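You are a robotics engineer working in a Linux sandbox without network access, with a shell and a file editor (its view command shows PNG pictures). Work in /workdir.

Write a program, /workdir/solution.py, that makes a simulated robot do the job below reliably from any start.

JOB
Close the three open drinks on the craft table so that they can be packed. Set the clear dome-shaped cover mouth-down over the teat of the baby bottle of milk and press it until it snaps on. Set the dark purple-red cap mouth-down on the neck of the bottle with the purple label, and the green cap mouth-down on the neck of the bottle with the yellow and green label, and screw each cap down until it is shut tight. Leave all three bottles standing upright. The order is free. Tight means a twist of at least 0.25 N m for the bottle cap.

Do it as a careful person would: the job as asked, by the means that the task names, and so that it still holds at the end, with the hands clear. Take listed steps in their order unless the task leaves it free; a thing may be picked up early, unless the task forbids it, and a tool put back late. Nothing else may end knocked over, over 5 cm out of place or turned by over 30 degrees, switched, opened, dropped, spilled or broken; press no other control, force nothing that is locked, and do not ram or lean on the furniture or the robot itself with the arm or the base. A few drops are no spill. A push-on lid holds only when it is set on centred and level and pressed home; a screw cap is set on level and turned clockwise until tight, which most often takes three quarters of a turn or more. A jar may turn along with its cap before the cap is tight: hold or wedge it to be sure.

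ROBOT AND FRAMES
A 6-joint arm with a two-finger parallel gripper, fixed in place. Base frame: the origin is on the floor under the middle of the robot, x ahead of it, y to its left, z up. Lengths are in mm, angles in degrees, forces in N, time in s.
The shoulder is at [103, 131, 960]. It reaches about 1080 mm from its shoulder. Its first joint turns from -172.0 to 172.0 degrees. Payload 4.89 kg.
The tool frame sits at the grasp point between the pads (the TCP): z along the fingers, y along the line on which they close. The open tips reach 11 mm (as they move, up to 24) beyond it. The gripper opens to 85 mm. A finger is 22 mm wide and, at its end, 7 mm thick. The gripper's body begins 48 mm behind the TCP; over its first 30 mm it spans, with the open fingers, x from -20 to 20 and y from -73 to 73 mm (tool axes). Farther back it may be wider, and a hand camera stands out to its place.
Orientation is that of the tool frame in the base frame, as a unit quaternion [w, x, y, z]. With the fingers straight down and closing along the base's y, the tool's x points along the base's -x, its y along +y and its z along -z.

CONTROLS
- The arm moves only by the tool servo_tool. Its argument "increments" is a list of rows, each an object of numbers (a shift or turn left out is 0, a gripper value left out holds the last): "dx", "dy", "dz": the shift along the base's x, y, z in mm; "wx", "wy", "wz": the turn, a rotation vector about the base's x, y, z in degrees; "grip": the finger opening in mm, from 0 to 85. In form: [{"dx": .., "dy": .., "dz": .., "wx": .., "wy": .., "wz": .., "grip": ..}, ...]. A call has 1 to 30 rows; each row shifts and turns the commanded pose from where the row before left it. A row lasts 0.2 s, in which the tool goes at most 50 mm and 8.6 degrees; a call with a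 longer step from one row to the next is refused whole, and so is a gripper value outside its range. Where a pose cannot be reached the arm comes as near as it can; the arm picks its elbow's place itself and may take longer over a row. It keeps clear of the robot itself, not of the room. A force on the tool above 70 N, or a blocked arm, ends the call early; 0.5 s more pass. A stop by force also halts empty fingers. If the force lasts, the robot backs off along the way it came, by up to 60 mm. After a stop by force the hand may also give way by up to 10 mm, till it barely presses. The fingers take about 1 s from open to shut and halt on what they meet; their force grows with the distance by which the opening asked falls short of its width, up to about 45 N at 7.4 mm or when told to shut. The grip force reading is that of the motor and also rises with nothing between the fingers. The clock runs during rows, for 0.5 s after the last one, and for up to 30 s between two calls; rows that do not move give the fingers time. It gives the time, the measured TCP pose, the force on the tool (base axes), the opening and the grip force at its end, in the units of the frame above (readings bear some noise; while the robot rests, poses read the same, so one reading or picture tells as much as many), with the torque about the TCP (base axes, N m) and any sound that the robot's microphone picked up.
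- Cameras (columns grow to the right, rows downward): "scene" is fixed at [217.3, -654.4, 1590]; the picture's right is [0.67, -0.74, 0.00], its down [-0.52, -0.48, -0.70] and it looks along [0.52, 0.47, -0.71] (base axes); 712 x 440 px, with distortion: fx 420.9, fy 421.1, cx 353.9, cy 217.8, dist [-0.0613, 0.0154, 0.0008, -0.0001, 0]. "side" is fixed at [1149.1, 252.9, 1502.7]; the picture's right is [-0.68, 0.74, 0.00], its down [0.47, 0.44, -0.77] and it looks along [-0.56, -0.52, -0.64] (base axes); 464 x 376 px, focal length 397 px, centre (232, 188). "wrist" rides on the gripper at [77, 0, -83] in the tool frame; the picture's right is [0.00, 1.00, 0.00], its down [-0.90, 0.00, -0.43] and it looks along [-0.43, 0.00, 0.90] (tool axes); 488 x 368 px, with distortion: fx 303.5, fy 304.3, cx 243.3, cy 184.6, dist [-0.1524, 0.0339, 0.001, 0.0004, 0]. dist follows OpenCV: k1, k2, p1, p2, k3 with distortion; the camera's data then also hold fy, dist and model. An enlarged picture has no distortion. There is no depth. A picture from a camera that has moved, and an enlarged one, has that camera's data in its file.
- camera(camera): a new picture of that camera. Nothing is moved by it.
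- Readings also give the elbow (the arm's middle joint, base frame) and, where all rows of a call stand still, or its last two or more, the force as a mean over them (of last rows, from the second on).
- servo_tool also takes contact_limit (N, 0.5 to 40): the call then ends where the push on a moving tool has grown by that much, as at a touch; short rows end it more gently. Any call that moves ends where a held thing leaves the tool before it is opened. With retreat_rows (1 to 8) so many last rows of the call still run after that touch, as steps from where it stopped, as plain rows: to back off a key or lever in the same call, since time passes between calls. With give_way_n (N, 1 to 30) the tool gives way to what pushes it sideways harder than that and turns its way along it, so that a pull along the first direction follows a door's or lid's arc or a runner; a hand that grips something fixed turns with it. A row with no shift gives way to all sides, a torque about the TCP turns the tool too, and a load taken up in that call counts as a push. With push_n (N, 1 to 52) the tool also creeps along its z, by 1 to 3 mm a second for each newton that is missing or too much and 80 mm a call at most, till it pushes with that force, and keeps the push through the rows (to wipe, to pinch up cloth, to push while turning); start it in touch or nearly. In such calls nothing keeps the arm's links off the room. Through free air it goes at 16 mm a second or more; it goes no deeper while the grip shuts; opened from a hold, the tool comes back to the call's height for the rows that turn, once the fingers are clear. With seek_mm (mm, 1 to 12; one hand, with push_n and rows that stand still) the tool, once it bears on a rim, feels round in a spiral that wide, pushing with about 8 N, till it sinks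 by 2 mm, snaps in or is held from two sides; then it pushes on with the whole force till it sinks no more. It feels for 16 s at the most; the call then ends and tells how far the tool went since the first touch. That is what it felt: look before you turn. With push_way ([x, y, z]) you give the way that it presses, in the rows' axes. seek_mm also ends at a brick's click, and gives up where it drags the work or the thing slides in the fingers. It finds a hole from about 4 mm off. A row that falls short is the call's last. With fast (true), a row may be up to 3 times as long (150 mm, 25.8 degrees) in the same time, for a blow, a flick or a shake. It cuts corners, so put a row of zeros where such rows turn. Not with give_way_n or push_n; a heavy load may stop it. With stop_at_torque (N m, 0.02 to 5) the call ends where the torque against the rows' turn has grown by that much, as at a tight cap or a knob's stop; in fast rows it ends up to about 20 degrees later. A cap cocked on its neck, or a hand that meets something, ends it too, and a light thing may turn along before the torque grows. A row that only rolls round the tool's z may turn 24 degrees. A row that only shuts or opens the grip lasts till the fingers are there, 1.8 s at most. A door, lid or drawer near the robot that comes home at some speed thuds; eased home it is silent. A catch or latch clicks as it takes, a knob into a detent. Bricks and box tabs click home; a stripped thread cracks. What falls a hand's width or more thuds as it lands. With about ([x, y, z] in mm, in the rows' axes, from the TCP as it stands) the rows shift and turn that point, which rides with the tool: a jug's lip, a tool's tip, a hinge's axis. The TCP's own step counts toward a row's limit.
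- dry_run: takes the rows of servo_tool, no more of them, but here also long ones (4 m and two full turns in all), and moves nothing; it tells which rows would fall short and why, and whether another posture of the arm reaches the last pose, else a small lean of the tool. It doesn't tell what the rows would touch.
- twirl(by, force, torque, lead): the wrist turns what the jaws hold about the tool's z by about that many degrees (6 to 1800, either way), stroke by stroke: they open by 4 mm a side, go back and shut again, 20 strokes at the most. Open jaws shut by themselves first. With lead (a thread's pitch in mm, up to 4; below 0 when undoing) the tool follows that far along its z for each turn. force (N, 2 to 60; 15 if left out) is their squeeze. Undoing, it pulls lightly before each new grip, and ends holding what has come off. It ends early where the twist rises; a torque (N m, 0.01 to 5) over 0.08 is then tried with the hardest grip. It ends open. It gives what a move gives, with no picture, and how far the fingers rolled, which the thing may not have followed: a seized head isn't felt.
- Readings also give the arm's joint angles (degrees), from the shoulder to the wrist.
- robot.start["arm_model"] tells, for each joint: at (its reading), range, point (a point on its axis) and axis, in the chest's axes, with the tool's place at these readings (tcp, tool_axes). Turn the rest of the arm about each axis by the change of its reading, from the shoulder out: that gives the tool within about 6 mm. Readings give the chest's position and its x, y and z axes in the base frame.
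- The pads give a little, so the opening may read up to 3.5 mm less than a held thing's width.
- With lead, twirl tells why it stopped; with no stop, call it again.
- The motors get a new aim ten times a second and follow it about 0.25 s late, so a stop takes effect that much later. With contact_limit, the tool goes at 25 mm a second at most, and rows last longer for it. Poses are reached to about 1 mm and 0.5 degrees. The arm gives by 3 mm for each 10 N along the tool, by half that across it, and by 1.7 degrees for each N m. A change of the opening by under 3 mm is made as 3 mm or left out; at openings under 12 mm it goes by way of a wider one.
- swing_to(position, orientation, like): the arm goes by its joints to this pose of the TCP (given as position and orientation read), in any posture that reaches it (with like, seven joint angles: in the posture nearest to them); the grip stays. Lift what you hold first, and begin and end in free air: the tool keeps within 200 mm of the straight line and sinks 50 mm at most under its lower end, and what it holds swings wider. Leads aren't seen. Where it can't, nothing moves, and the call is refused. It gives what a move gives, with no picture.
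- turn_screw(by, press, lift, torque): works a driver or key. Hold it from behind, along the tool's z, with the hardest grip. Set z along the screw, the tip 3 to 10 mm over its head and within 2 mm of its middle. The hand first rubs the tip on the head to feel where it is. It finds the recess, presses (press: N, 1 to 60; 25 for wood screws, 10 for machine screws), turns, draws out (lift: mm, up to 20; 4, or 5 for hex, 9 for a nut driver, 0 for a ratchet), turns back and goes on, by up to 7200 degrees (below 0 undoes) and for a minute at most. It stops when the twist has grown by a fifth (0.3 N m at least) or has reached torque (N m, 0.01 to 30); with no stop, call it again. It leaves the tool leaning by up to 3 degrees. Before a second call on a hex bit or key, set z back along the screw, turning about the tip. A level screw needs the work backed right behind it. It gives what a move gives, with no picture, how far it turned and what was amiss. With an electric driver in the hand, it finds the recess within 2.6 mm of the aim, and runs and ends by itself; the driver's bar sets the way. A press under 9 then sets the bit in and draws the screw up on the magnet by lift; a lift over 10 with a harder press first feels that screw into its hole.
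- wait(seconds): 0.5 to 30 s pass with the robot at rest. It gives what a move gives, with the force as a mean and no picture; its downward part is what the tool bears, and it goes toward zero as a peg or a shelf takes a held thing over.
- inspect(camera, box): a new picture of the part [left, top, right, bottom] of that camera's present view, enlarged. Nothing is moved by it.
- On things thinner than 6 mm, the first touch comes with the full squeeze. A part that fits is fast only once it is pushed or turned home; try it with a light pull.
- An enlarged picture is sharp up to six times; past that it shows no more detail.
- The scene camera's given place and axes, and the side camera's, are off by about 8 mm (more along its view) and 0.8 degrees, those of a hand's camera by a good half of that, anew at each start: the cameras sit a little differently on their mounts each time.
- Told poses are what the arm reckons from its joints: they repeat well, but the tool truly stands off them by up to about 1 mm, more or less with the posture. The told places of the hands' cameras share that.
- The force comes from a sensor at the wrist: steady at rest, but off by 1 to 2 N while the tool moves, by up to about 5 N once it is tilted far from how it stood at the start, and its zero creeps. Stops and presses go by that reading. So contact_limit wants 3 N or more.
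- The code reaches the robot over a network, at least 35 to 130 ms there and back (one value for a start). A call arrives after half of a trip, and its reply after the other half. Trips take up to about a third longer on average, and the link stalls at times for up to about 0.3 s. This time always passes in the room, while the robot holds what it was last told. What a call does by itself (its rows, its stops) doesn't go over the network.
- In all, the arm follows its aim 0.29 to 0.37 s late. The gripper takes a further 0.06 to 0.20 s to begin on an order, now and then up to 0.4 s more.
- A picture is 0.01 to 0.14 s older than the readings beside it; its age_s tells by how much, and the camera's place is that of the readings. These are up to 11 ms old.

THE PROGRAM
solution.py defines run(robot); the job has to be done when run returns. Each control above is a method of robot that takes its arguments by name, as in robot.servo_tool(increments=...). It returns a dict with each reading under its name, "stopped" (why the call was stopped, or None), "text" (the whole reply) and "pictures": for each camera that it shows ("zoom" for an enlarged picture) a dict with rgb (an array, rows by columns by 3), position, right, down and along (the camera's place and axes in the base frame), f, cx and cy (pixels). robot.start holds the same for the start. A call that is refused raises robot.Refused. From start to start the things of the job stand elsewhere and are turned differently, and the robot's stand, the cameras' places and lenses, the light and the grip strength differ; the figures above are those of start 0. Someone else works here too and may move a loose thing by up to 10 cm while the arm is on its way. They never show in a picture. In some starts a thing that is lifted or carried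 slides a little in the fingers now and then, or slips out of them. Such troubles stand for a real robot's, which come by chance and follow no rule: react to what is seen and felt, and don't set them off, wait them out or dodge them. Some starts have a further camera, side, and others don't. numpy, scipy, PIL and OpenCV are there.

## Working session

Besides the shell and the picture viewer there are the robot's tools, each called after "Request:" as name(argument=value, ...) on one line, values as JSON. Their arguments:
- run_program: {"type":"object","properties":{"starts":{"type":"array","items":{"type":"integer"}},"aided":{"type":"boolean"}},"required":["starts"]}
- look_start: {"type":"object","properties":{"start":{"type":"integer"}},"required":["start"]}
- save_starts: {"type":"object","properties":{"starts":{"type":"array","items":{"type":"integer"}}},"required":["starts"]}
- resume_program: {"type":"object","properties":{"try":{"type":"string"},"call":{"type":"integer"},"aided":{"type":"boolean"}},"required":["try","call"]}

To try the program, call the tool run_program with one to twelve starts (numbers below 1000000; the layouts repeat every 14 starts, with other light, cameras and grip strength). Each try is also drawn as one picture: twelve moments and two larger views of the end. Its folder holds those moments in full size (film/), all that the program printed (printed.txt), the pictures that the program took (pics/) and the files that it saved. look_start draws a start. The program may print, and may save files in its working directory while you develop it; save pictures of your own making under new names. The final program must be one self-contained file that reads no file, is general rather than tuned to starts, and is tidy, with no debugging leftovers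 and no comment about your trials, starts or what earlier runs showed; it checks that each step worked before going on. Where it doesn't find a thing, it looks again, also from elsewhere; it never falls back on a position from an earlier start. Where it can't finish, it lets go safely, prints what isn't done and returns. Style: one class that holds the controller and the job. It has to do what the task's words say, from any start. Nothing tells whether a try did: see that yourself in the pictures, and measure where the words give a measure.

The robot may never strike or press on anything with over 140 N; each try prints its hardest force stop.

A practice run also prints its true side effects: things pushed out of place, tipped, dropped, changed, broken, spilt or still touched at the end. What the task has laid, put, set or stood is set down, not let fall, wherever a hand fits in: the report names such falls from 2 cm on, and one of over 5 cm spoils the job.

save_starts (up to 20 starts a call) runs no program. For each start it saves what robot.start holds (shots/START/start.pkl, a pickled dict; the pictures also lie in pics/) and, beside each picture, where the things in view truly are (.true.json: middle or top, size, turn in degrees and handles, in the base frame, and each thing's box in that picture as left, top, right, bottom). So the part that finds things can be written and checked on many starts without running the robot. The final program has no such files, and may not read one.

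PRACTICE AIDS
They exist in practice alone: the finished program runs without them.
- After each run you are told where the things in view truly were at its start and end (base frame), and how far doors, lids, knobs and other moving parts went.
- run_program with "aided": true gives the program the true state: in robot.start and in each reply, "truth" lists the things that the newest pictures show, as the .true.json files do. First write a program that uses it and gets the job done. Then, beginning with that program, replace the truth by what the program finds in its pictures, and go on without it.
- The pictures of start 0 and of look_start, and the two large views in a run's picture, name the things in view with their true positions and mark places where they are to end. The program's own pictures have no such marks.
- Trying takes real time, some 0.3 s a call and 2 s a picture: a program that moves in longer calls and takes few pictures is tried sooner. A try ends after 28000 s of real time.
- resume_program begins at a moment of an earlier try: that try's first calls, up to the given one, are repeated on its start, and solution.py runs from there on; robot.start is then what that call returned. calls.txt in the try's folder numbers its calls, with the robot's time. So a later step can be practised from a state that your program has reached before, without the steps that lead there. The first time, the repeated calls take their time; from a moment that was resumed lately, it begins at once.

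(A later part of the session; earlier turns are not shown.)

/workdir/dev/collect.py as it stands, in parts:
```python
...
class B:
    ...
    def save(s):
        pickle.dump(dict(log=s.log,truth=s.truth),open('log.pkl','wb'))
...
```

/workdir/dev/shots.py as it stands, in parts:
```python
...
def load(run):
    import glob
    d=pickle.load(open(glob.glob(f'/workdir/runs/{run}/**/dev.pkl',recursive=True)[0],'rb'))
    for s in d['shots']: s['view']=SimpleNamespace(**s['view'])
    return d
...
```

Request:
run_program(starts=[212,213,214,215,216,217,218,219,220,221,222,223])

```text
start 212: the program ran to its end; ended at 652 s after 424 calls; force stops 0; side effects: none; picture: runs/039_start212/film.png
truly, at the start (base frame, mm): teat ring middle [836.0, -236.0, 898.0], turned -66.0 degrees; cherry soda bottle middle [605.0, -423.0, 856.0], turned 134.0 degrees; cola bottle middle [375.0, -420.0, 856.0], turned -139.0 degrees
truly, at the end (base frame, mm): teat ring middle [836.0, -236.0, 898.0], turned -66.0 degrees; cherry soda bottle middle [603.0, -420.0, 856.0], turned 76.0 degrees; cola bottle middle [376.0, -418.0, 856.0], turned 169.0 degrees; bottle cap middle [376.0, -418.0, 956.0], turned -30.0 degrees; bottle cap middle [603.0, -420.0, 957.0], turned -15.0 degrees
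The purple-red cap is tight: 0.34 N m.
The green cap is tight: 0.33 N m.

start 213: the program ran to its end; ended at 589 s after 390 calls; force stops 0; side effects: none; picture: runs/039_start213/film.png
truly, at the start (base frame, mm): teat ring middle [709.0, -233.0, 898.0], turned -161.0 degrees; cherry soda bottle middle [668.0, -150.0, 856.0], turned -48.0 degrees; cola bottle middle [719.0, -432.0, 856.0], turned -45.0 degrees
truly, at the end (base frame, mm): teat ring middle [709.0, -233.0, 898.0], turned -161.0 degrees; cherry soda bottle middle [666.0, -149.0, 856.0], turned -76.0 degrees; cola bottle middle [721.0, -430.0, 856.0], turned -91.0 degrees; bottle cap middle [721.0, -430.0, 956.0], turned 14.0 degrees; teat cover middle [709.0, -233.0, 916.0], turned 13.0 degrees; bottle cap middle [666.0, -149.0, 957.0], turned 37.0 degrees; baby bottle middle [709.0, -233.0, 817.0], turned -161.0 degrees; flip-spout lid middle [830.0, -757.0, 971.0], turned -23.0 degrees; flip spout middle [826.0, -789.0, 1002.0], turned to 108.0 degrees (shut 0.0, open 108.0); frosted water bottle middle [828.0, -769.0, 861.0], turned -23.0 degrees
truly, parts that move: flip spout turns from 0 (shut) to 108 (open) degrees: 108 at the start, 108 to 108 on the way, 108 at the end; speckled pencil box lid turns from 0 (shut) to 115 (open) degrees: -0 at the start, -0 to -0 on the way, -0 at the end
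The purple-red cap is tight: 0.35 N m.
The green cap is tight: 0.33 N m.

start 214: the program ran to its end; ended at 587 s after 359 calls; force stops 0; side effects: none; picture: runs/039_start214/film.png
truly, at the start (base frame, mm): teat ring middle [812.0, -8.0, 898.0], turned 161.0 degrees; cherry soda bottle middle [658.0, -278.0, 856.0], turned 10.0 degrees; cola bottle middle [636.0, -494.0, 856.0], turned -96.0 degrees; baby bottle middle [812.0, -8.0, 817.0], turned 161.0 degrees; teat cover middle [693.0, -127.0, 769.0], turned -45.0 degrees
truly, at the end (base frame, mm): teat ring middle [812.0, -8.0, 898.0], turned 161.0 degrees; cherry soda bottle middle [653.0, -275.0, 856.0], turned -45.0 degrees; cola bottle middle [638.0, -493.0, 856.0], turned -115.0 degrees; bottle cap middle [638.0, -493.0, 956.0], turned 84.0 degrees; bottle cap middle [653.0, -275.0, 957.0], turned 4.0 degrees; flip-spout lid middle [795.0, -793.0, 971.0], turned -23.0 degrees; flip spout middle [791.0, -824.0, 1002.0], turned to 108.0 degrees (shut 0.0, open 108.0); frosted water bottle middle [793.0, -804.0, 861.0], turned -23.0 degrees; yarn bundle middle [723.0, -839.0, 766.0], turned -65.0 degrees
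truly, parts that move: flip spout turns from 0 (shut) to 108 (open) degrees: 108 at the start, 108 to 108 on the way, 108 at the end; sunglasses right arm turns from 0 (shut) to 76 (open) degrees: -0 at the start, -0 to -0 on the way, -0 at the end; speckled pencil box lid turns from 0 (shut) to 115 (open) degrees: -0 at the start, -0 to -0 on the way, -0 at the end
The purple-red cap is tight: 0.34 N m.
Setback: the green cap slipped out of the fingers.
The green cap is tight: 0.36 N m.

start 215: the program ran to its end; ended at 475 s after 319 calls; force stops 0; side effects: none; picture: runs/039_start215/film.png
truly, at the start (base frame, mm): teat ring middle [759.0, -14.0, 898.0], turned -175.0 degrees; cherry soda bottle middle [697.0, -144.0, 856.0], turned -4.0 degrees; cola bottle middle [806.0, -419.0, 856.0], turned -62.0 degrees; bottle cap middle [516.0, -375.0, 758.0], turned -45.0 degrees
truly, at the end (base frame, mm): teat ring middle [760.0, -14.0, 898.0], turned -174.0 degrees; cherry soda bottle middle [693.0, -143.0, 856.0], turned -91.0 degrees; cola bottle middle [806.0, -418.0, 856.0], turned -98.0 degrees; bottle cap middle [806.0, -418.0, 956.0], turned -52.0 degrees; bottle cap middle [693.0, -143.0, 957.0], turned 11.0 degrees; flip-spout lid middle [900.0, -757.0, 971.0], turned -23.0 degrees; teat cover middle [760.0, -14.0, 916.0], turned -35.0 degrees; frosted water bottle middle [899.0, -769.0, 861.0], turned -23.0 degrees
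The purple-red cap is tight: 0.36 N m.
The green cap is tight: 0.38 N m.

start 216: the program ran to its end; ended at 695 s after 444 calls; force stops 0; side effects: none; picture: runs/039_start216/film.png
truly, at the start (base frame, mm): teat ring middle [943.0, -59.0, 898.0], turned 127.0 degrees; cherry soda bottle middle [688.0, -214.0, 856.0], turned -178.0 degrees; cola bottle middle [615.0, -459.0, 856.0], turned 152.0 degrees
truly, at the end (base frame, mm): teat ring middle [943.0, -59.0, 898.0], turned 127.0 degrees; cherry soda bottle middle [688.0, -215.0, 856.0], turned 119.0 degrees; cola bottle middle [616.0, -459.0, 856.0], turned 112.0 degrees; bottle cap middle [616.0, -459.0, 956.0], turned 9.0 degrees; bottle cap middle [688.0, -215.0, 957.0], turned 24.0 degrees
truly, parts that move: sunglasses right arm turns from 0 (shut) to 76 (open) degrees: -0 at the start, -0 to -0 on the way, -0 at the end
The purple-red cap is tight: 0.34 N m.
The green cap is tight: 0.32 N m.

start 217: the program ran to its end; ended at 562 s after 379 calls; force stops 0; side effects: none; picture: runs/039_start217/film.png
truly, at the start (base frame, mm): teat ring middle [926.0, -142.0, 898.0], turned 18.0 degrees; cherry soda bottle middle [687.0, -288.0, 856.0], turned -136.0 degrees; cola bottle middle [449.0, -506.0, 856.0], turned 46.0 degrees; bottle cap middle [622.0, -268.0, 758.0], turned -45.0 degrees; teat cover middle [764.0, -127.0, 769.0], turned -45.0 degrees
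truly, at the end (base frame, mm): teat ring middle [925.0, -142.0, 898.0], turned 18.0 degrees; cherry soda bottle middle [689.0, -290.0, 856.0], turned 119.0 degrees; cola bottle middle [451.0, -509.0, 856.0], turned -8.0 degrees; bottle cap middle [451.0, -509.0, 956.0], turned -18.0 degrees; bottle cap middle [689.0, -290.0, 957.0], turned -50.0 degrees
truly, parts that move: sunglasses right arm turns from 0 (shut) to 76 (open) degrees: -0 at the start, -0 to -0 on the way, -0 at the end
The purple-red cap is tight: 0.35 N m.
The green cap is tight: 0.36 N m.

start 218: the program ran to its end; ended at 514 s after 338 calls; force stops 0; side effects: none; picture: runs/039_start218/film.png
truly, at the start (base frame, mm): teat ring middle [828.0, -287.0, 898.0], turned -52.0 degrees; cherry soda bottle middle [777.0, -409.0, 856.0], turned 81.0 degrees; cola bottle middle [609.0, -433.0, 856.0], turned 47.0 degrees; bottle cap middle [481.0, -410.0, 758.0], turned -45.0 degrees
truly, at the end (base frame, mm): teat ring middle [828.0, -288.0, 898.0], turned -52.0 degrees; cherry soda bottle middle [777.0, -408.0, 856.0], turned 30.0 degrees; cola bottle middle [608.0, -434.0, 856.0], turned 9.0 degrees; bottle cap middle [608.0, -434.0, 956.0], turned 13.0 degrees; bottle cap middle [777.0, -408.0, 957.0], turned -2.0 degrees; teat cover middle [828.0, -288.0, 916.0], turned -52.0 degrees; baby bottle middle [828.0, -288.0, 817.0], turned -52.0 degrees
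truly, parts that move: flip spout turns from 0 (shut) to 108 (open) degrees: 108 at the start, 108 to 108 on the way, 108 at the end
The purple-red cap is tight: 0.35 N m.
The green cap is tight: 0.36 N m.

start 219: the program ran to its end; ended at 532 s after 351 calls; force stops 0; side effects: none; picture: runs/039_start219/film.png
truly, at the start (base frame, mm): teat ring middle [709.0, -350.0, 898.0], turned -149.0 degrees; cherry soda bottle middle [653.0, -250.0, 856.0], turned 174.0 degrees; cola bottle middle [502.0, -498.0, 856.0], turned -135.0 degrees
truly, at the end (base frame, mm): teat ring middle [709.0, -350.0, 898.0], turned -149.0 degrees; cherry soda bottle middle [649.0, -248.0, 856.0], turned 117.0 degrees; cola bottle middle [502.0, -495.0, 856.0], turned -178.0 degrees; bottle cap middle [502.0, -495.0, 956.0], turned -9.0 degrees; teat cover middle [709.0, -350.0, 916.0], turned -73.0 degrees; bottle cap middle [649.0, -248.0, 957.0], turned 59.0 degrees; baby bottle middle [709.0, -350.0, 817.0], turned -149.0 degrees
The purple-red cap is tight: 0.33 N m.
The green cap is tight: 0.39 N m.

start 220: the program ran to its end; ended at 572 s after 380 calls; force stops 0; side effects: none; picture: runs/039_start220/film.png
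truly, at the start (base frame, mm): teat ring middle [868.0, -288.0, 898.0], turned -124.0 degrees; cherry soda bottle middle [685.0, -495.0, 856.0], turned -143.0 degrees; cola bottle middle [570.0, -621.0, 856.0], turned -24.0 degrees; bottle cap middle [481.0, -410.0, 758.0], turned -45.0 degrees; bottle cap middle [622.0, -268.0, 758.0], turned -45.0 degrees
truly, at the end (base frame, mm): teat ring middle [868.0, -288.0, 898.0], turned -124.0 degrees; cherry soda bottle middle [686.0, -497.0, 856.0], turned 166.0 degrees; cola bottle middle [570.0, -622.0, 856.0], turned -74.0 degrees; bottle cap middle [570.0, -622.0, 956.0], turned -9.0 degrees; bottle cap middle [686.0, -497.0, 957.0], turned -7.0 degrees; flip-spout lid middle [865.0, -793.0, 971.0], turned -23.0 degrees; flip spout middle [862.0, -824.0, 1002.0], turned to 108.0 degrees (shut 0.0, open 108.0); speckled pencil box lid middle [721.0, -864.0, 773.0], turned to -0.0 degrees (shut 0.0, open 115.0); frosted water bottle middle [864.0, -804.0, 861.0], turned -23.0 degrees; speckled pencil box middle [723.0, -864.0, 761.0], turned -83.0 degrees; yarn bundle middle [794.0, -839.0, 766.0], turned -65.0 degrees
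truly, parts that move: flip spout turns from 0 (shut) to 108 (open) degrees: 108 at the start, 108 to 108 on the way, 108 at the end; speckled pencil box lid turns from 0 (shut) to 115 (open) degrees: -0 at the start, -0 to -0 on the way, -0 at the end
The purple-red cap is tight: 0.33 N m.
The green cap is tight: 0.33 N m.

start 221: the program ran to its end; ended at 586 s after 392 calls; force stops 0; side effects: none; picture: runs/039_start221/film.png
truly, at the start (base frame, mm): teat ring middle [733.0, -202.0, 898.0], turned -113.0 degrees; cherry soda bottle middle [511.0, -273.0, 856.0], turned -18.0 degrees; cola bottle middle [527.0, -498.0, 856.0], turned 0.0 degrees; baby bottle middle [733.0, -202.0, 817.0], turned -113.0 degrees; teat cover middle [764.0, -127.0, 769.0], turned -45.0 degrees
truly, at the end (base frame, mm): teat ring middle [733.0, -202.0, 898.0], turned -113.0 degrees; cherry soda bottle middle [509.0, -270.0, 856.0], turned -76.0 degrees; cola bottle middle [527.0, -499.0, 856.0], turned -59.0 degrees; bottle cap middle [527.0, -499.0, 956.0], turned -47.0 degrees; bottle cap middle [509.0, -270.0, 957.0], turned -12.0 degrees; teat cover middle [733.0, -202.0, 916.0], turned -6.0 degrees; baby bottle middle [733.0, -202.0, 817.0], turned -113.0 degrees
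truly, parts that move: flip spout turns from 0 (shut) to 108 (open) degrees: 108 at the start, 108 to 108 on the way, 108 at the end
The purple-red cap is tight: 0.35 N m.
The green cap is tight: 0.33 N m.

start 222: the program ran to its end; ended at 564 s after 372 calls; force stops 0; side effects: none; picture: runs/039_start222/film.png
truly, at the start (base frame, mm): teat ring middle [719.0, -377.0, 898.0], turned -21.0 degrees; cherry soda bottle middle [651.0, -245.0, 856.0], turned 101.0 degrees; cola bottle middle [355.0, -681.0, 856.0], turned -116.0 degrees
truly, at the end (base frame, mm): teat ring middle [719.0, -378.0, 898.0], turned -21.0 degrees; cherry soda bottle middle [649.0, -244.0, 856.0], turned 48.0 degrees; cola bottle middle [355.0, -683.0, 856.0], turned -130.0 degrees; bottle cap middle [355.0, -683.0, 956.0], turned 15.0 degrees
truly, parts that move: speckled pencil box lid turns from 0 (shut) to 115 (open) degrees: -0 at the start, -0 to -0 on the way, -0 at the end
The purple-red cap is tight: 0.37 N m.
The green cap is tight: 0.35 N m.

start 223: the program ran to its end; ended at 545 s after 336 calls; force stops 0; side effects: none; picture: runs/039_start223/film.png
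truly, at the start (base frame, mm): teat ring middle [718.0, -134.0, 898.0], turned 143.0 degrees; cherry soda bottle middle [691.0, -374.0, 856.0], turned -72.0 degrees; cola bottle middle [456.0, -628.0, 856.0], turned -73.0 degrees; bottle cap middle [481.0, -339.0, 758.0], turned -45.0 degrees
truly, at the end (base frame, mm): teat ring middle [719.0, -134.0, 898.0], turned 143.0 degrees; cherry soda bottle middle [692.0, -373.0, 856.0], turned -95.0 degrees; cola bottle middle [454.0, -626.0, 856.0], turned -112.0 degrees; bottle cap middle [454.0, -626.0, 956.0], turned -11.0 degrees; bottle cap middle [692.0, -373.0, 957.0], turned 20.0 degrees; speckled pencil box lid middle [721.0, -793.0, 773.0], turned to -0.0 degrees (shut 0.0, open 115.0); speckled pencil box middle [723.0, -793.0, 761.0], turned -83.0 degrees; flip-spout lid middle [865.0, -722.0, 971.0], turned -23.0 degrees; flip spout middle [862.0, -753.0, 1002.0], turned to 108.0 degrees (shut 0.0, open 108.0)
truly, parts that move: flip spout turns from 0 (shut) to 108 (open) degrees: 108 at the start, 108 to 108 on the way, 108 at the end; speckled pencil box lid turns from 0 (shut) to 115 (open) degrees: -0 at the start, -0 to -0 on the way, -0 at the end
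The purple-red cap is tight: 0.37 N m.
The green cap is tight: 0.35 N m.
```

```bash
cd /workdir; sed -n 1015,1287p solution.py; cat runs/039_start222/pics/000_scene.json 2>/dev/null | head -30; ls runs/039_start222/pics | head -8; python -c "
from PIL import Image
import glob
f=sorted(glob.glob('runs/039_start222/film/*'))
print(Image.open(f[-1]).size)"
```

```text
                return
            self.turn_over(name, middle, axis)
        raise Setback(f"the {TITLES[name]} does not come to lie mouth-down")

    # ------------------------------------------------------------ closing

    def set_on(self, bottle):
        """Lower the held cover onto its bottle, feeling for the middle if it lands on the rim."""
        name, lean, shape = self.held.name, self.held.lean, THINGS[bottle]
        depth = shape.rim - shape.seat
        for _ in range(3):
            yaw = self.locate(bottle, roll=0 if name == "dome" else 160)
            seat = at_height(self.places[bottle], self.table + shape.seat)
            stance = self.stance(seat, lambda _: self.held.offset, THINGS[name].opening, [lean],
                                 wrap(yaw - bearing(seat)), [bottle])
            if stance is None:
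                raise Setback(f"there is no room for the hand at the {TITLES[bottle]}")
            yaw = stance.yaw
            self.move(at_height(stance.position, max(self.aim[0][2], stance.position[2] + 45)), yaw, lean)
            self.track_held()
            for _ in range(4):
                above = seat + (depth + 3) * UP - orient(yaw, lean).apply(self.held.offset)
                self.move(above, yaw, lean, step=4, contact_limit=4)
                self.trim(above)
                zero = self.feel()
                touched = self.glide(self.aim[0] - (depth + 13) * UP, yaw, lean, 1.5, contact_limit=3)
                self.check_hold()
                if touched and self.sits(bottle):
                    return
                if not touched or name == "dome":
                    break
                landed = self.held_point()
                seat = at_height(landed + self.way_off_rim(zero), seat[2])
                if self.sits(bottle):
                    return
                self.move(self.pose()[0] + 4 * UP, yaw, lean, step=4)
        raise Setback(f"the {TITLES[name]} does not go onto the {TITLES[bottle]}")

    def sits(self, bottle):
        """Whether the held cover, which bears on its bottle, has gone down over the rim."""
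        seat = self.table + THINGS[bottle].seat
        if bottle in CAP_OF or abs(self.held_point()[2] - seat) > 4:
            self.track_held()
        return self.held_point()[2] < seat + 6

    def way_off_rim(self, zero):
        """Press lightly; the cover bears on the side toward which it has to move."""
        self.push(9, [{}] * 6)
        fx, fy, fz, tx, ty, _ = self.feel() - zero
        arm = self.held_point() - self.pose()[0]
        self.ease()
        bearing_point = np.array([arm[2] * fx - 1000 * ty, 1000 * tx + arm[2] * fy, 0]) / max(fz, 1)
        way = bearing_point - at_height(arm, 0)
        return way / max(np.linalg.norm(way), 1e-6)

    def press_home(self):
        """Press the seated dome till it snaps."""
        for force in (12, 20, 28, 36, 44):
            self.push(force, [{}] * 7)
            if "dome" in self.done:
                break
        self.ease()
        if "dome" not in self.done:
            raise Setback("the clear cover does not snap on")
        self.let_go()

    def stroke(self, foot, name):
        """The least lean, and the yaws from and to, of the longest turn that the arm has room for."""
        offset, hand = self.grasp_offset(name), hand_points(THINGS[name].opening)
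        for lean in LEANS:
            yaws = bearing(foot) + np.arange(165, -166, -5)
            fits = [self.clearance(foot - orient(yaw, lean).apply(offset(lean)), orient(yaw, lean), hand,
                                   [dict(JOBS)[name]]) > 3 for yaw in yaws]
            runs = [[yaw for yaw, _ in run] for fit, run
                    in itertools.groupby(zip(yaws, fits), lambda pair: pair[1]) if fit]
            longest = max(runs, key=len, default=[])
            if len(longest) > 12:
                return lean, longest[0], longest[-1]
        raise Setback(f"the arm has no room to turn the {TITLES[name]}")

    def sight_capped(self, name, bottle):
        """Take a bottle's place from the cap on it.  Gives the place of the cap's foot."""
        foot = at_height(self.places[bottle], self.table + THINGS[bottle].shut + 2)
        foot, quality = fit_outline(self.look(foot + 8 * UP, 35), name, foot, self.white, 8, free=np.eye(3))
        if quality < 0.5:
            raise Setback(f"the {TITLES[name]} does not show on its bottle")
        self.places[bottle] = foot[:2]
        return foot

    def regrip(self, name, bottle):
        """Take the cap on its neck anew, centred and with the wrist wound back.  Gives the room to turn."""
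        foot = at_height(self.places[bottle], self.table + THINGS[bottle].seat)
        lean, yaw, last_yaw = self.stroke(foot, name)
        offset = orient(yaw, lean).apply(self.grasp_offset(name)(lean))
        self.travel(foot - offset + 25 * UP, yaw, lean)
        for _ in range(2):
            foot = self.sight_capped(name, bottle)
            self.move(foot - offset, yaw, lean, step=4, contact_limit=4)
        self.trim(foot - offset)
        zero = self.feel()
        self.take(name, foot)
        return yaw - last_yaw, zero

    def turn(self, angle, zero, force=None, **options):
        """Turn clockwise about the cap's axis, and yield to the side load that rocks the bottle.

        Gives the twist at the end, or None if the turn was stopped.
        """
        count = max(2, int(np.ceil(angle / 8)))
        dx, dy = np.clip(0.25 * (self.state["ft_force"] - zero[:3])[:2], -1, 1) / count
        rows = [{"dx": float(dx), "dy": float(dy), "wz": -angle / count}] * count
        if self.held:
            options["about"] = [float(value) for value in self.held_point() - self.pose()[0]]
        stopped = self.push(force, rows, **options) if force else self.send(rows, **options)
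        self.check_hold()
        return None if stopped else self.state["torque"][2] - zero[5]

    def run_down(self, room, zero):
        """Turn the gripped cap till the twist rises.  Gives the room left to turn."""
        self.push(18, [{}] * 4)
        while room > 1:
            yaw = yaw_and_lean(self.pose()[1])[0]
            twist = self.turn(min(room, 40), zero, 18, stop_at_torque=0.11)
            if twist is None or twist > 0.12:
                return room - wrap(yaw - yaw_and_lean(self.pose()[1])[0])
            room -= min(room, 40)
        return None

    def wring(self, zero, force=None):
        """Turn in small steps till the twist is ample or grows no more.  Gives the twist reached."""
        twists, level = [0.0], self.pose()[0][2]
        while len(twists) < 8 and self.pose()[0][2] > level - 2.5:
            twists.append(self.turn(5, zero, force) or 0.0)
            if min(twists[-2:]) > TWIST_AIM or (len(twists) > 4 and max(twists[-2:]) < max(twists[:-2]) + 0.01):
                break
        return max(np.convolve(twists, [0.5, 0.5]))

    def tighten_by_grip(self, zero):
        """Tighten the gripped cap, pressing the bottle on the table as hard as the grip bears."""
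        force = min(0.95 * self.state["finger_force"], 48)
        for share in (0.6, 1, 1):
            self.turn(0, zero, share * force)
        return self.wring(zero, force)

    def draw_nearer(self, bottle):
        """Move a far bottle a little by its cap, so that the hand can stand upright on top of it."""
        top = at_height(self.places[bottle], self.table + THINGS[bottle].shut + CAP[-1][1])
        inward = at_height(SHOULDER - top, 0) / np.linalg.norm((SHOULDER - top)[:2])
        others = [place for name, place in self.places.items() if name != bottle]
        shifts = [shift for shift in range(0, 41, 5)
                  if all(np.linalg.norm((top + shift * inward)[:2] - place) > 70 for place in others)
                  and self.stroke(top + shift * inward, self.held.name)[0] == 0]
        if not shifts or shifts[0] == 0:
            return
        start, shift = self.pose()[0], shifts[0] * inward
        yaw, lean = yaw_and_lean(self.aim[1])
        self.move(start + 5 * UP, yaw, lean, step=2)
        self.move(start + 5 * UP + shift, yaw, lean, step=4, contact_limit=8)
        self.glide(start - 8 * UP + shift, yaw, lean, 1.5, contact_limit=6)
        self.places[bottle] = self.held_point()[:2]

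    def tighten_by_tips(self, name, bottle):
        """Tighten with the shut fingertips pressed on the cap's top, which holds the bottle best."""
        top = at_height(self.places[bottle], self.table + THINGS[bottle].shut + CAP[-1][1])
        lean, yaw, last_yaw = self.stroke(top, name)
        if lean:
            return 0.0
        goal, yaw = top + tip_reach(0) * UP, min(yaw, last_yaw + 120)
        self.travel(goal + 25 * UP, yaw, 0)
        self.sight_capped(name, bottle)
        goal = at_height(self.places[bottle], goal[2])
        self.grip(0)
        self.move(goal + 6 * UP, yaw, 0, step=4, contact_limit=4)
        self.trim(goal)
        zero = self.feel()
        self.glide(at_height(self.aim[0], goal[2] - 4), yaw, 0, 1.5, contact_limit=3)
        for force in (20, 36, 50, 50):
            self.turn(0, zero, force)
        for _ in range(4):
            lack = HOLD_DOWN - (self.state["ft_force"][2] - zero[2])
            if lack < 1.5 or self.state["width"] > 3:
                break
            self.send([{"dz": -float(min(0.4 * lack, 2))}])
            self.turn(0, zero)
        twist = self.wring(zero) if self.state["width"] < 3 else 0.0
        self.ease()
        self.move(goal + 25 * UP, *yaw_and_lean(self.aim[1]), step=8)
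        self.grip(THINGS[name].opening)
        return twist

    def screw(self, name, bottle):
        """Run the cap down stroke by stroke, and tighten it."""
        self.seated.add(name)
        for _ in range(8):
            if self.held:
                self.let_go()
            room, zero = self.regrip(name, bottle)
            room = self.run_down(room, zero)
            twist = self.tighten_by_grip(zero) if room is not None and room > 40 else 0.0
            self.ease()
            by_tips = room is not None and twist < TWIST_AIM and (twist > 0.15 or room <= 40)
            if by_tips and twist < TIGHT:
                self.draw_nearer(bottle)
            self.let_go()
            if by_tips:
                twist = max(twist, self.tighten_by_tips(name, bottle))
            if twist > TIGHT:
                if self.sight_capped(name, bottle)[2] > self.table + THINGS[bottle].shut + 3:
                    raise Setback(f"the {TITLES[name]} binds before it is down")
                print(f"The {TITLES[name]} is tight: {twist:.2f} N m.")
                self.done.add(name)
                return
        raise Setback(f"the {TITLES[name]} does not get tight")

    # ------------------------------------------------------------ the job

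    def close(self, name, bottle):
        self.rise()
        self.grip(THINGS[name].opening)
        self.locate(bottle)
        if name not in self.seated:
            self.pick(name, bottle)
            self.set_on(bottle)
        if name == "dome":
            self.press_home()
        else:
            self.screw(name, bottle)
        self.rise()

    def get_clear(self):
        """Leave what the hand holds in a safe place and go up."""
        self.aim = self.pose()
        if self.held and self.held.name in self.seated:
            self.ease()
            self.let_go()
        elif self.held:
            self.put_down(self.held.lean)
        self.rise()

    def succeeds(self, step, *arguments):
        try:
            step(*arguments)
        except (Setback, ValueError, self.robot.Refused) as setback:
            print(f"Setback: {setback}.")
            return False
        return True

    def attempt(self, step, *arguments):
        """Run a step, and get clear if it does not work out.  Gives whether it worked."""
        if self.succeeds(step, *arguments):
            return True
        if not self.succeeds(self.get_clear):
            self.succeeds(self.get_clear)
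        return False

    def run(self):
        if self.attempt(self.survey) or self.attempt(self.survey):
            for name, bottle in JOBS * ROUNDS:
                for _ in range(ATTEMPTS):
                    if name not in self.done and not self.held:
                        self.dismissed.clear()
                        self.attempt(self.close, name, bottle)
        for name, bottle in JOBS:
            self.dismissed.clear()
            if name in self.done and not self.attempt(self.locate, bottle):
                print(f"Not done: the {TITLES[bottle]} is closed but is not seen to stand upright.")
            if name not in self.done:
                print(f"Not done: the {TITLES[name]} is not fast on the {TITLES[bottle]}.")
        self.attempt(self.get_clear)


def run(robot):
    DrinkCloser(robot).run()
{"position": [236.9, -953.7, 1561.4], "right": [0.9551, -0.2962, 0.0], "down": [-0.2164, -0.6979, -0.6828], "along": [0.2022, 0.6521, -0.7306], "f": 474.0, "cx": 353.9, "cy": 217.8, "fy": 474.2, "dist": [-0.0613, 0.0154, 0.0008, -0.0001, 0], "model": "radial", "age_s": 0.047}000_scene.json
000_scene.png
000_side.json
000_side.png
000_wrist.json
000_wrist.png
001_scene.json
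001_scene.png
(640, 400)
```

```bash
cd /workdir; cat > dev/endcheck.py <<'EOF'
import glob, json, numpy as np
from PIL import Image, ImageDraw
baby={200:(812,-8),201:(761,-14),202:(944,-60),203:(926,-142),204:(828,-287),205:(709,-351),206:(868,-289),207:(733,-202),208:(719,-377),209:(719,-135),210:(956,-64),211:(816,-34),212:(836,-236),213:(709,-233)}
cherry={200:(656,-278),201:(695,-145),202:(686,-214),203:(685,-288),204:(776,-409),205:(650,-250),206:(684,-497),207:(509,-272),208:(650,-245),209:(691,-371),210:(853,-279),211:(515,-380),212:(603,-420),213:(666,-149)}
def last(d,p):
    for j in sorted(glob.glob(d+'/pics/*_zoom.json'))[::-1]:
        c=json.load(open(j)); v=np.array(p)-c['position']
        z=v@c['along']
        if z<50: continue
        u=c['cx']+c['f']*(v@c['right'])/z; w=c['cy']+c['f']*(v@c['down'])/z
        im=Image.open(j[:-5]+'.png')
        if 0.2<u/im.width<0.8 and 0.2<w/im.height<0.8:
            r=48*c['f']/z
            return im.convert('RGB').crop((int(u-r),int(w-r),int(u+r),int(w+r))).resize((250,250),Image.LANCZOS), j.split('/')[-1][:3]
for tag,rng in (('a',range(200,212)),('b',range(212,224))):
    M=Image.new('RGB',(1500,1000))
    for i,s in enumerate(rng):
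        d=glob.glob(f'runs/03[89]_start{s}')[0]; k=200+(s-200)%14
        for n,(p) in enumerate(((*baby[k],905),(*cherry[k],950))):
            im,num=last(d,p)
            ImageDraw.Draw(im).text((4,4),f'{s} #{num}',fill=(255,255,0))
            M.paste(im,(250*(i%6),500*(i//6)+250*n))
    M.save(f'dev/end_{tag}.png')
EOF
python dev/endcheck.py; for s in $(seq 200 223); do d=$(ls -d runs/03[89]_start$s); echo -n "$s:$(ls $d/pics | tail -1 | cut -c1-3) "; done; echo; grep -l "Not done" runs/03[89]_*/printed.txt; grep -c Setback runs/03[89]_*/printed.txt | grep -v ":0"; cmp solution.py runs/039_start223/solution.py && echo same
```

```text
200:417 201:573 202:485 203:412 204:433 205:422 206:503 207:375 208:427 209:417 210:418 211:415 212:470 213:432 214:403 215:358 216:491 217:420 218:378 219:393 220:422 221:435 222:413 223:378 
runs/038_start201/printed.txt:3
runs/038_start202/printed.txt:1
runs/038_start206/printed.txt:2
runs/039_start214/printed.txt:1
same
```

View /workdir/dev/end_a.png

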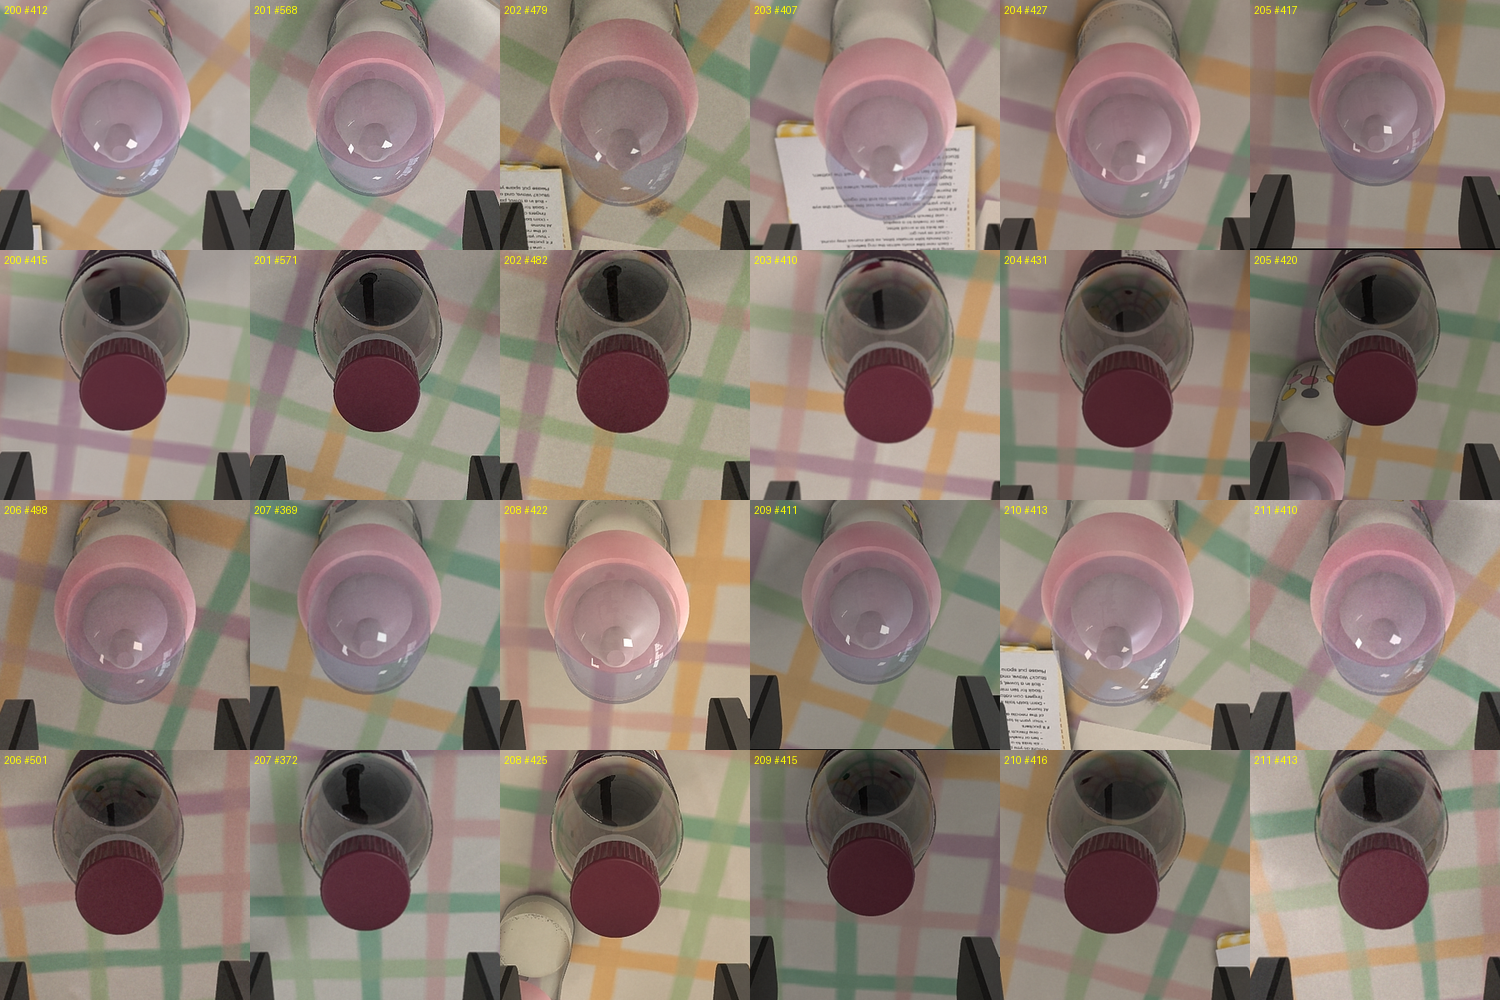

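View /workdir/dev/end_b.png

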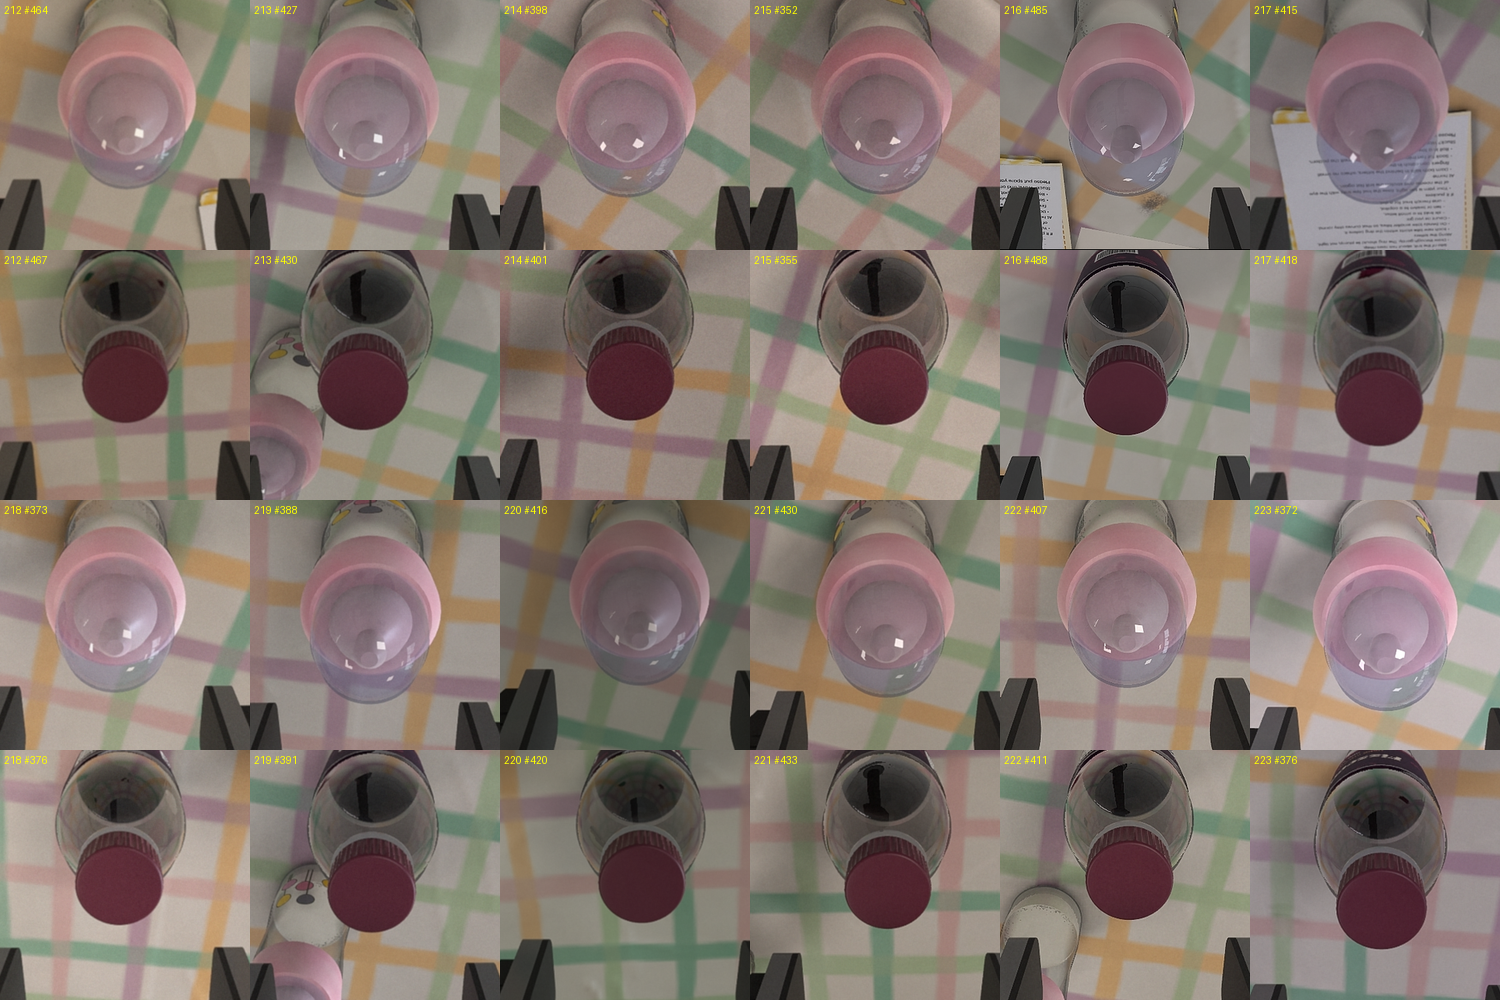

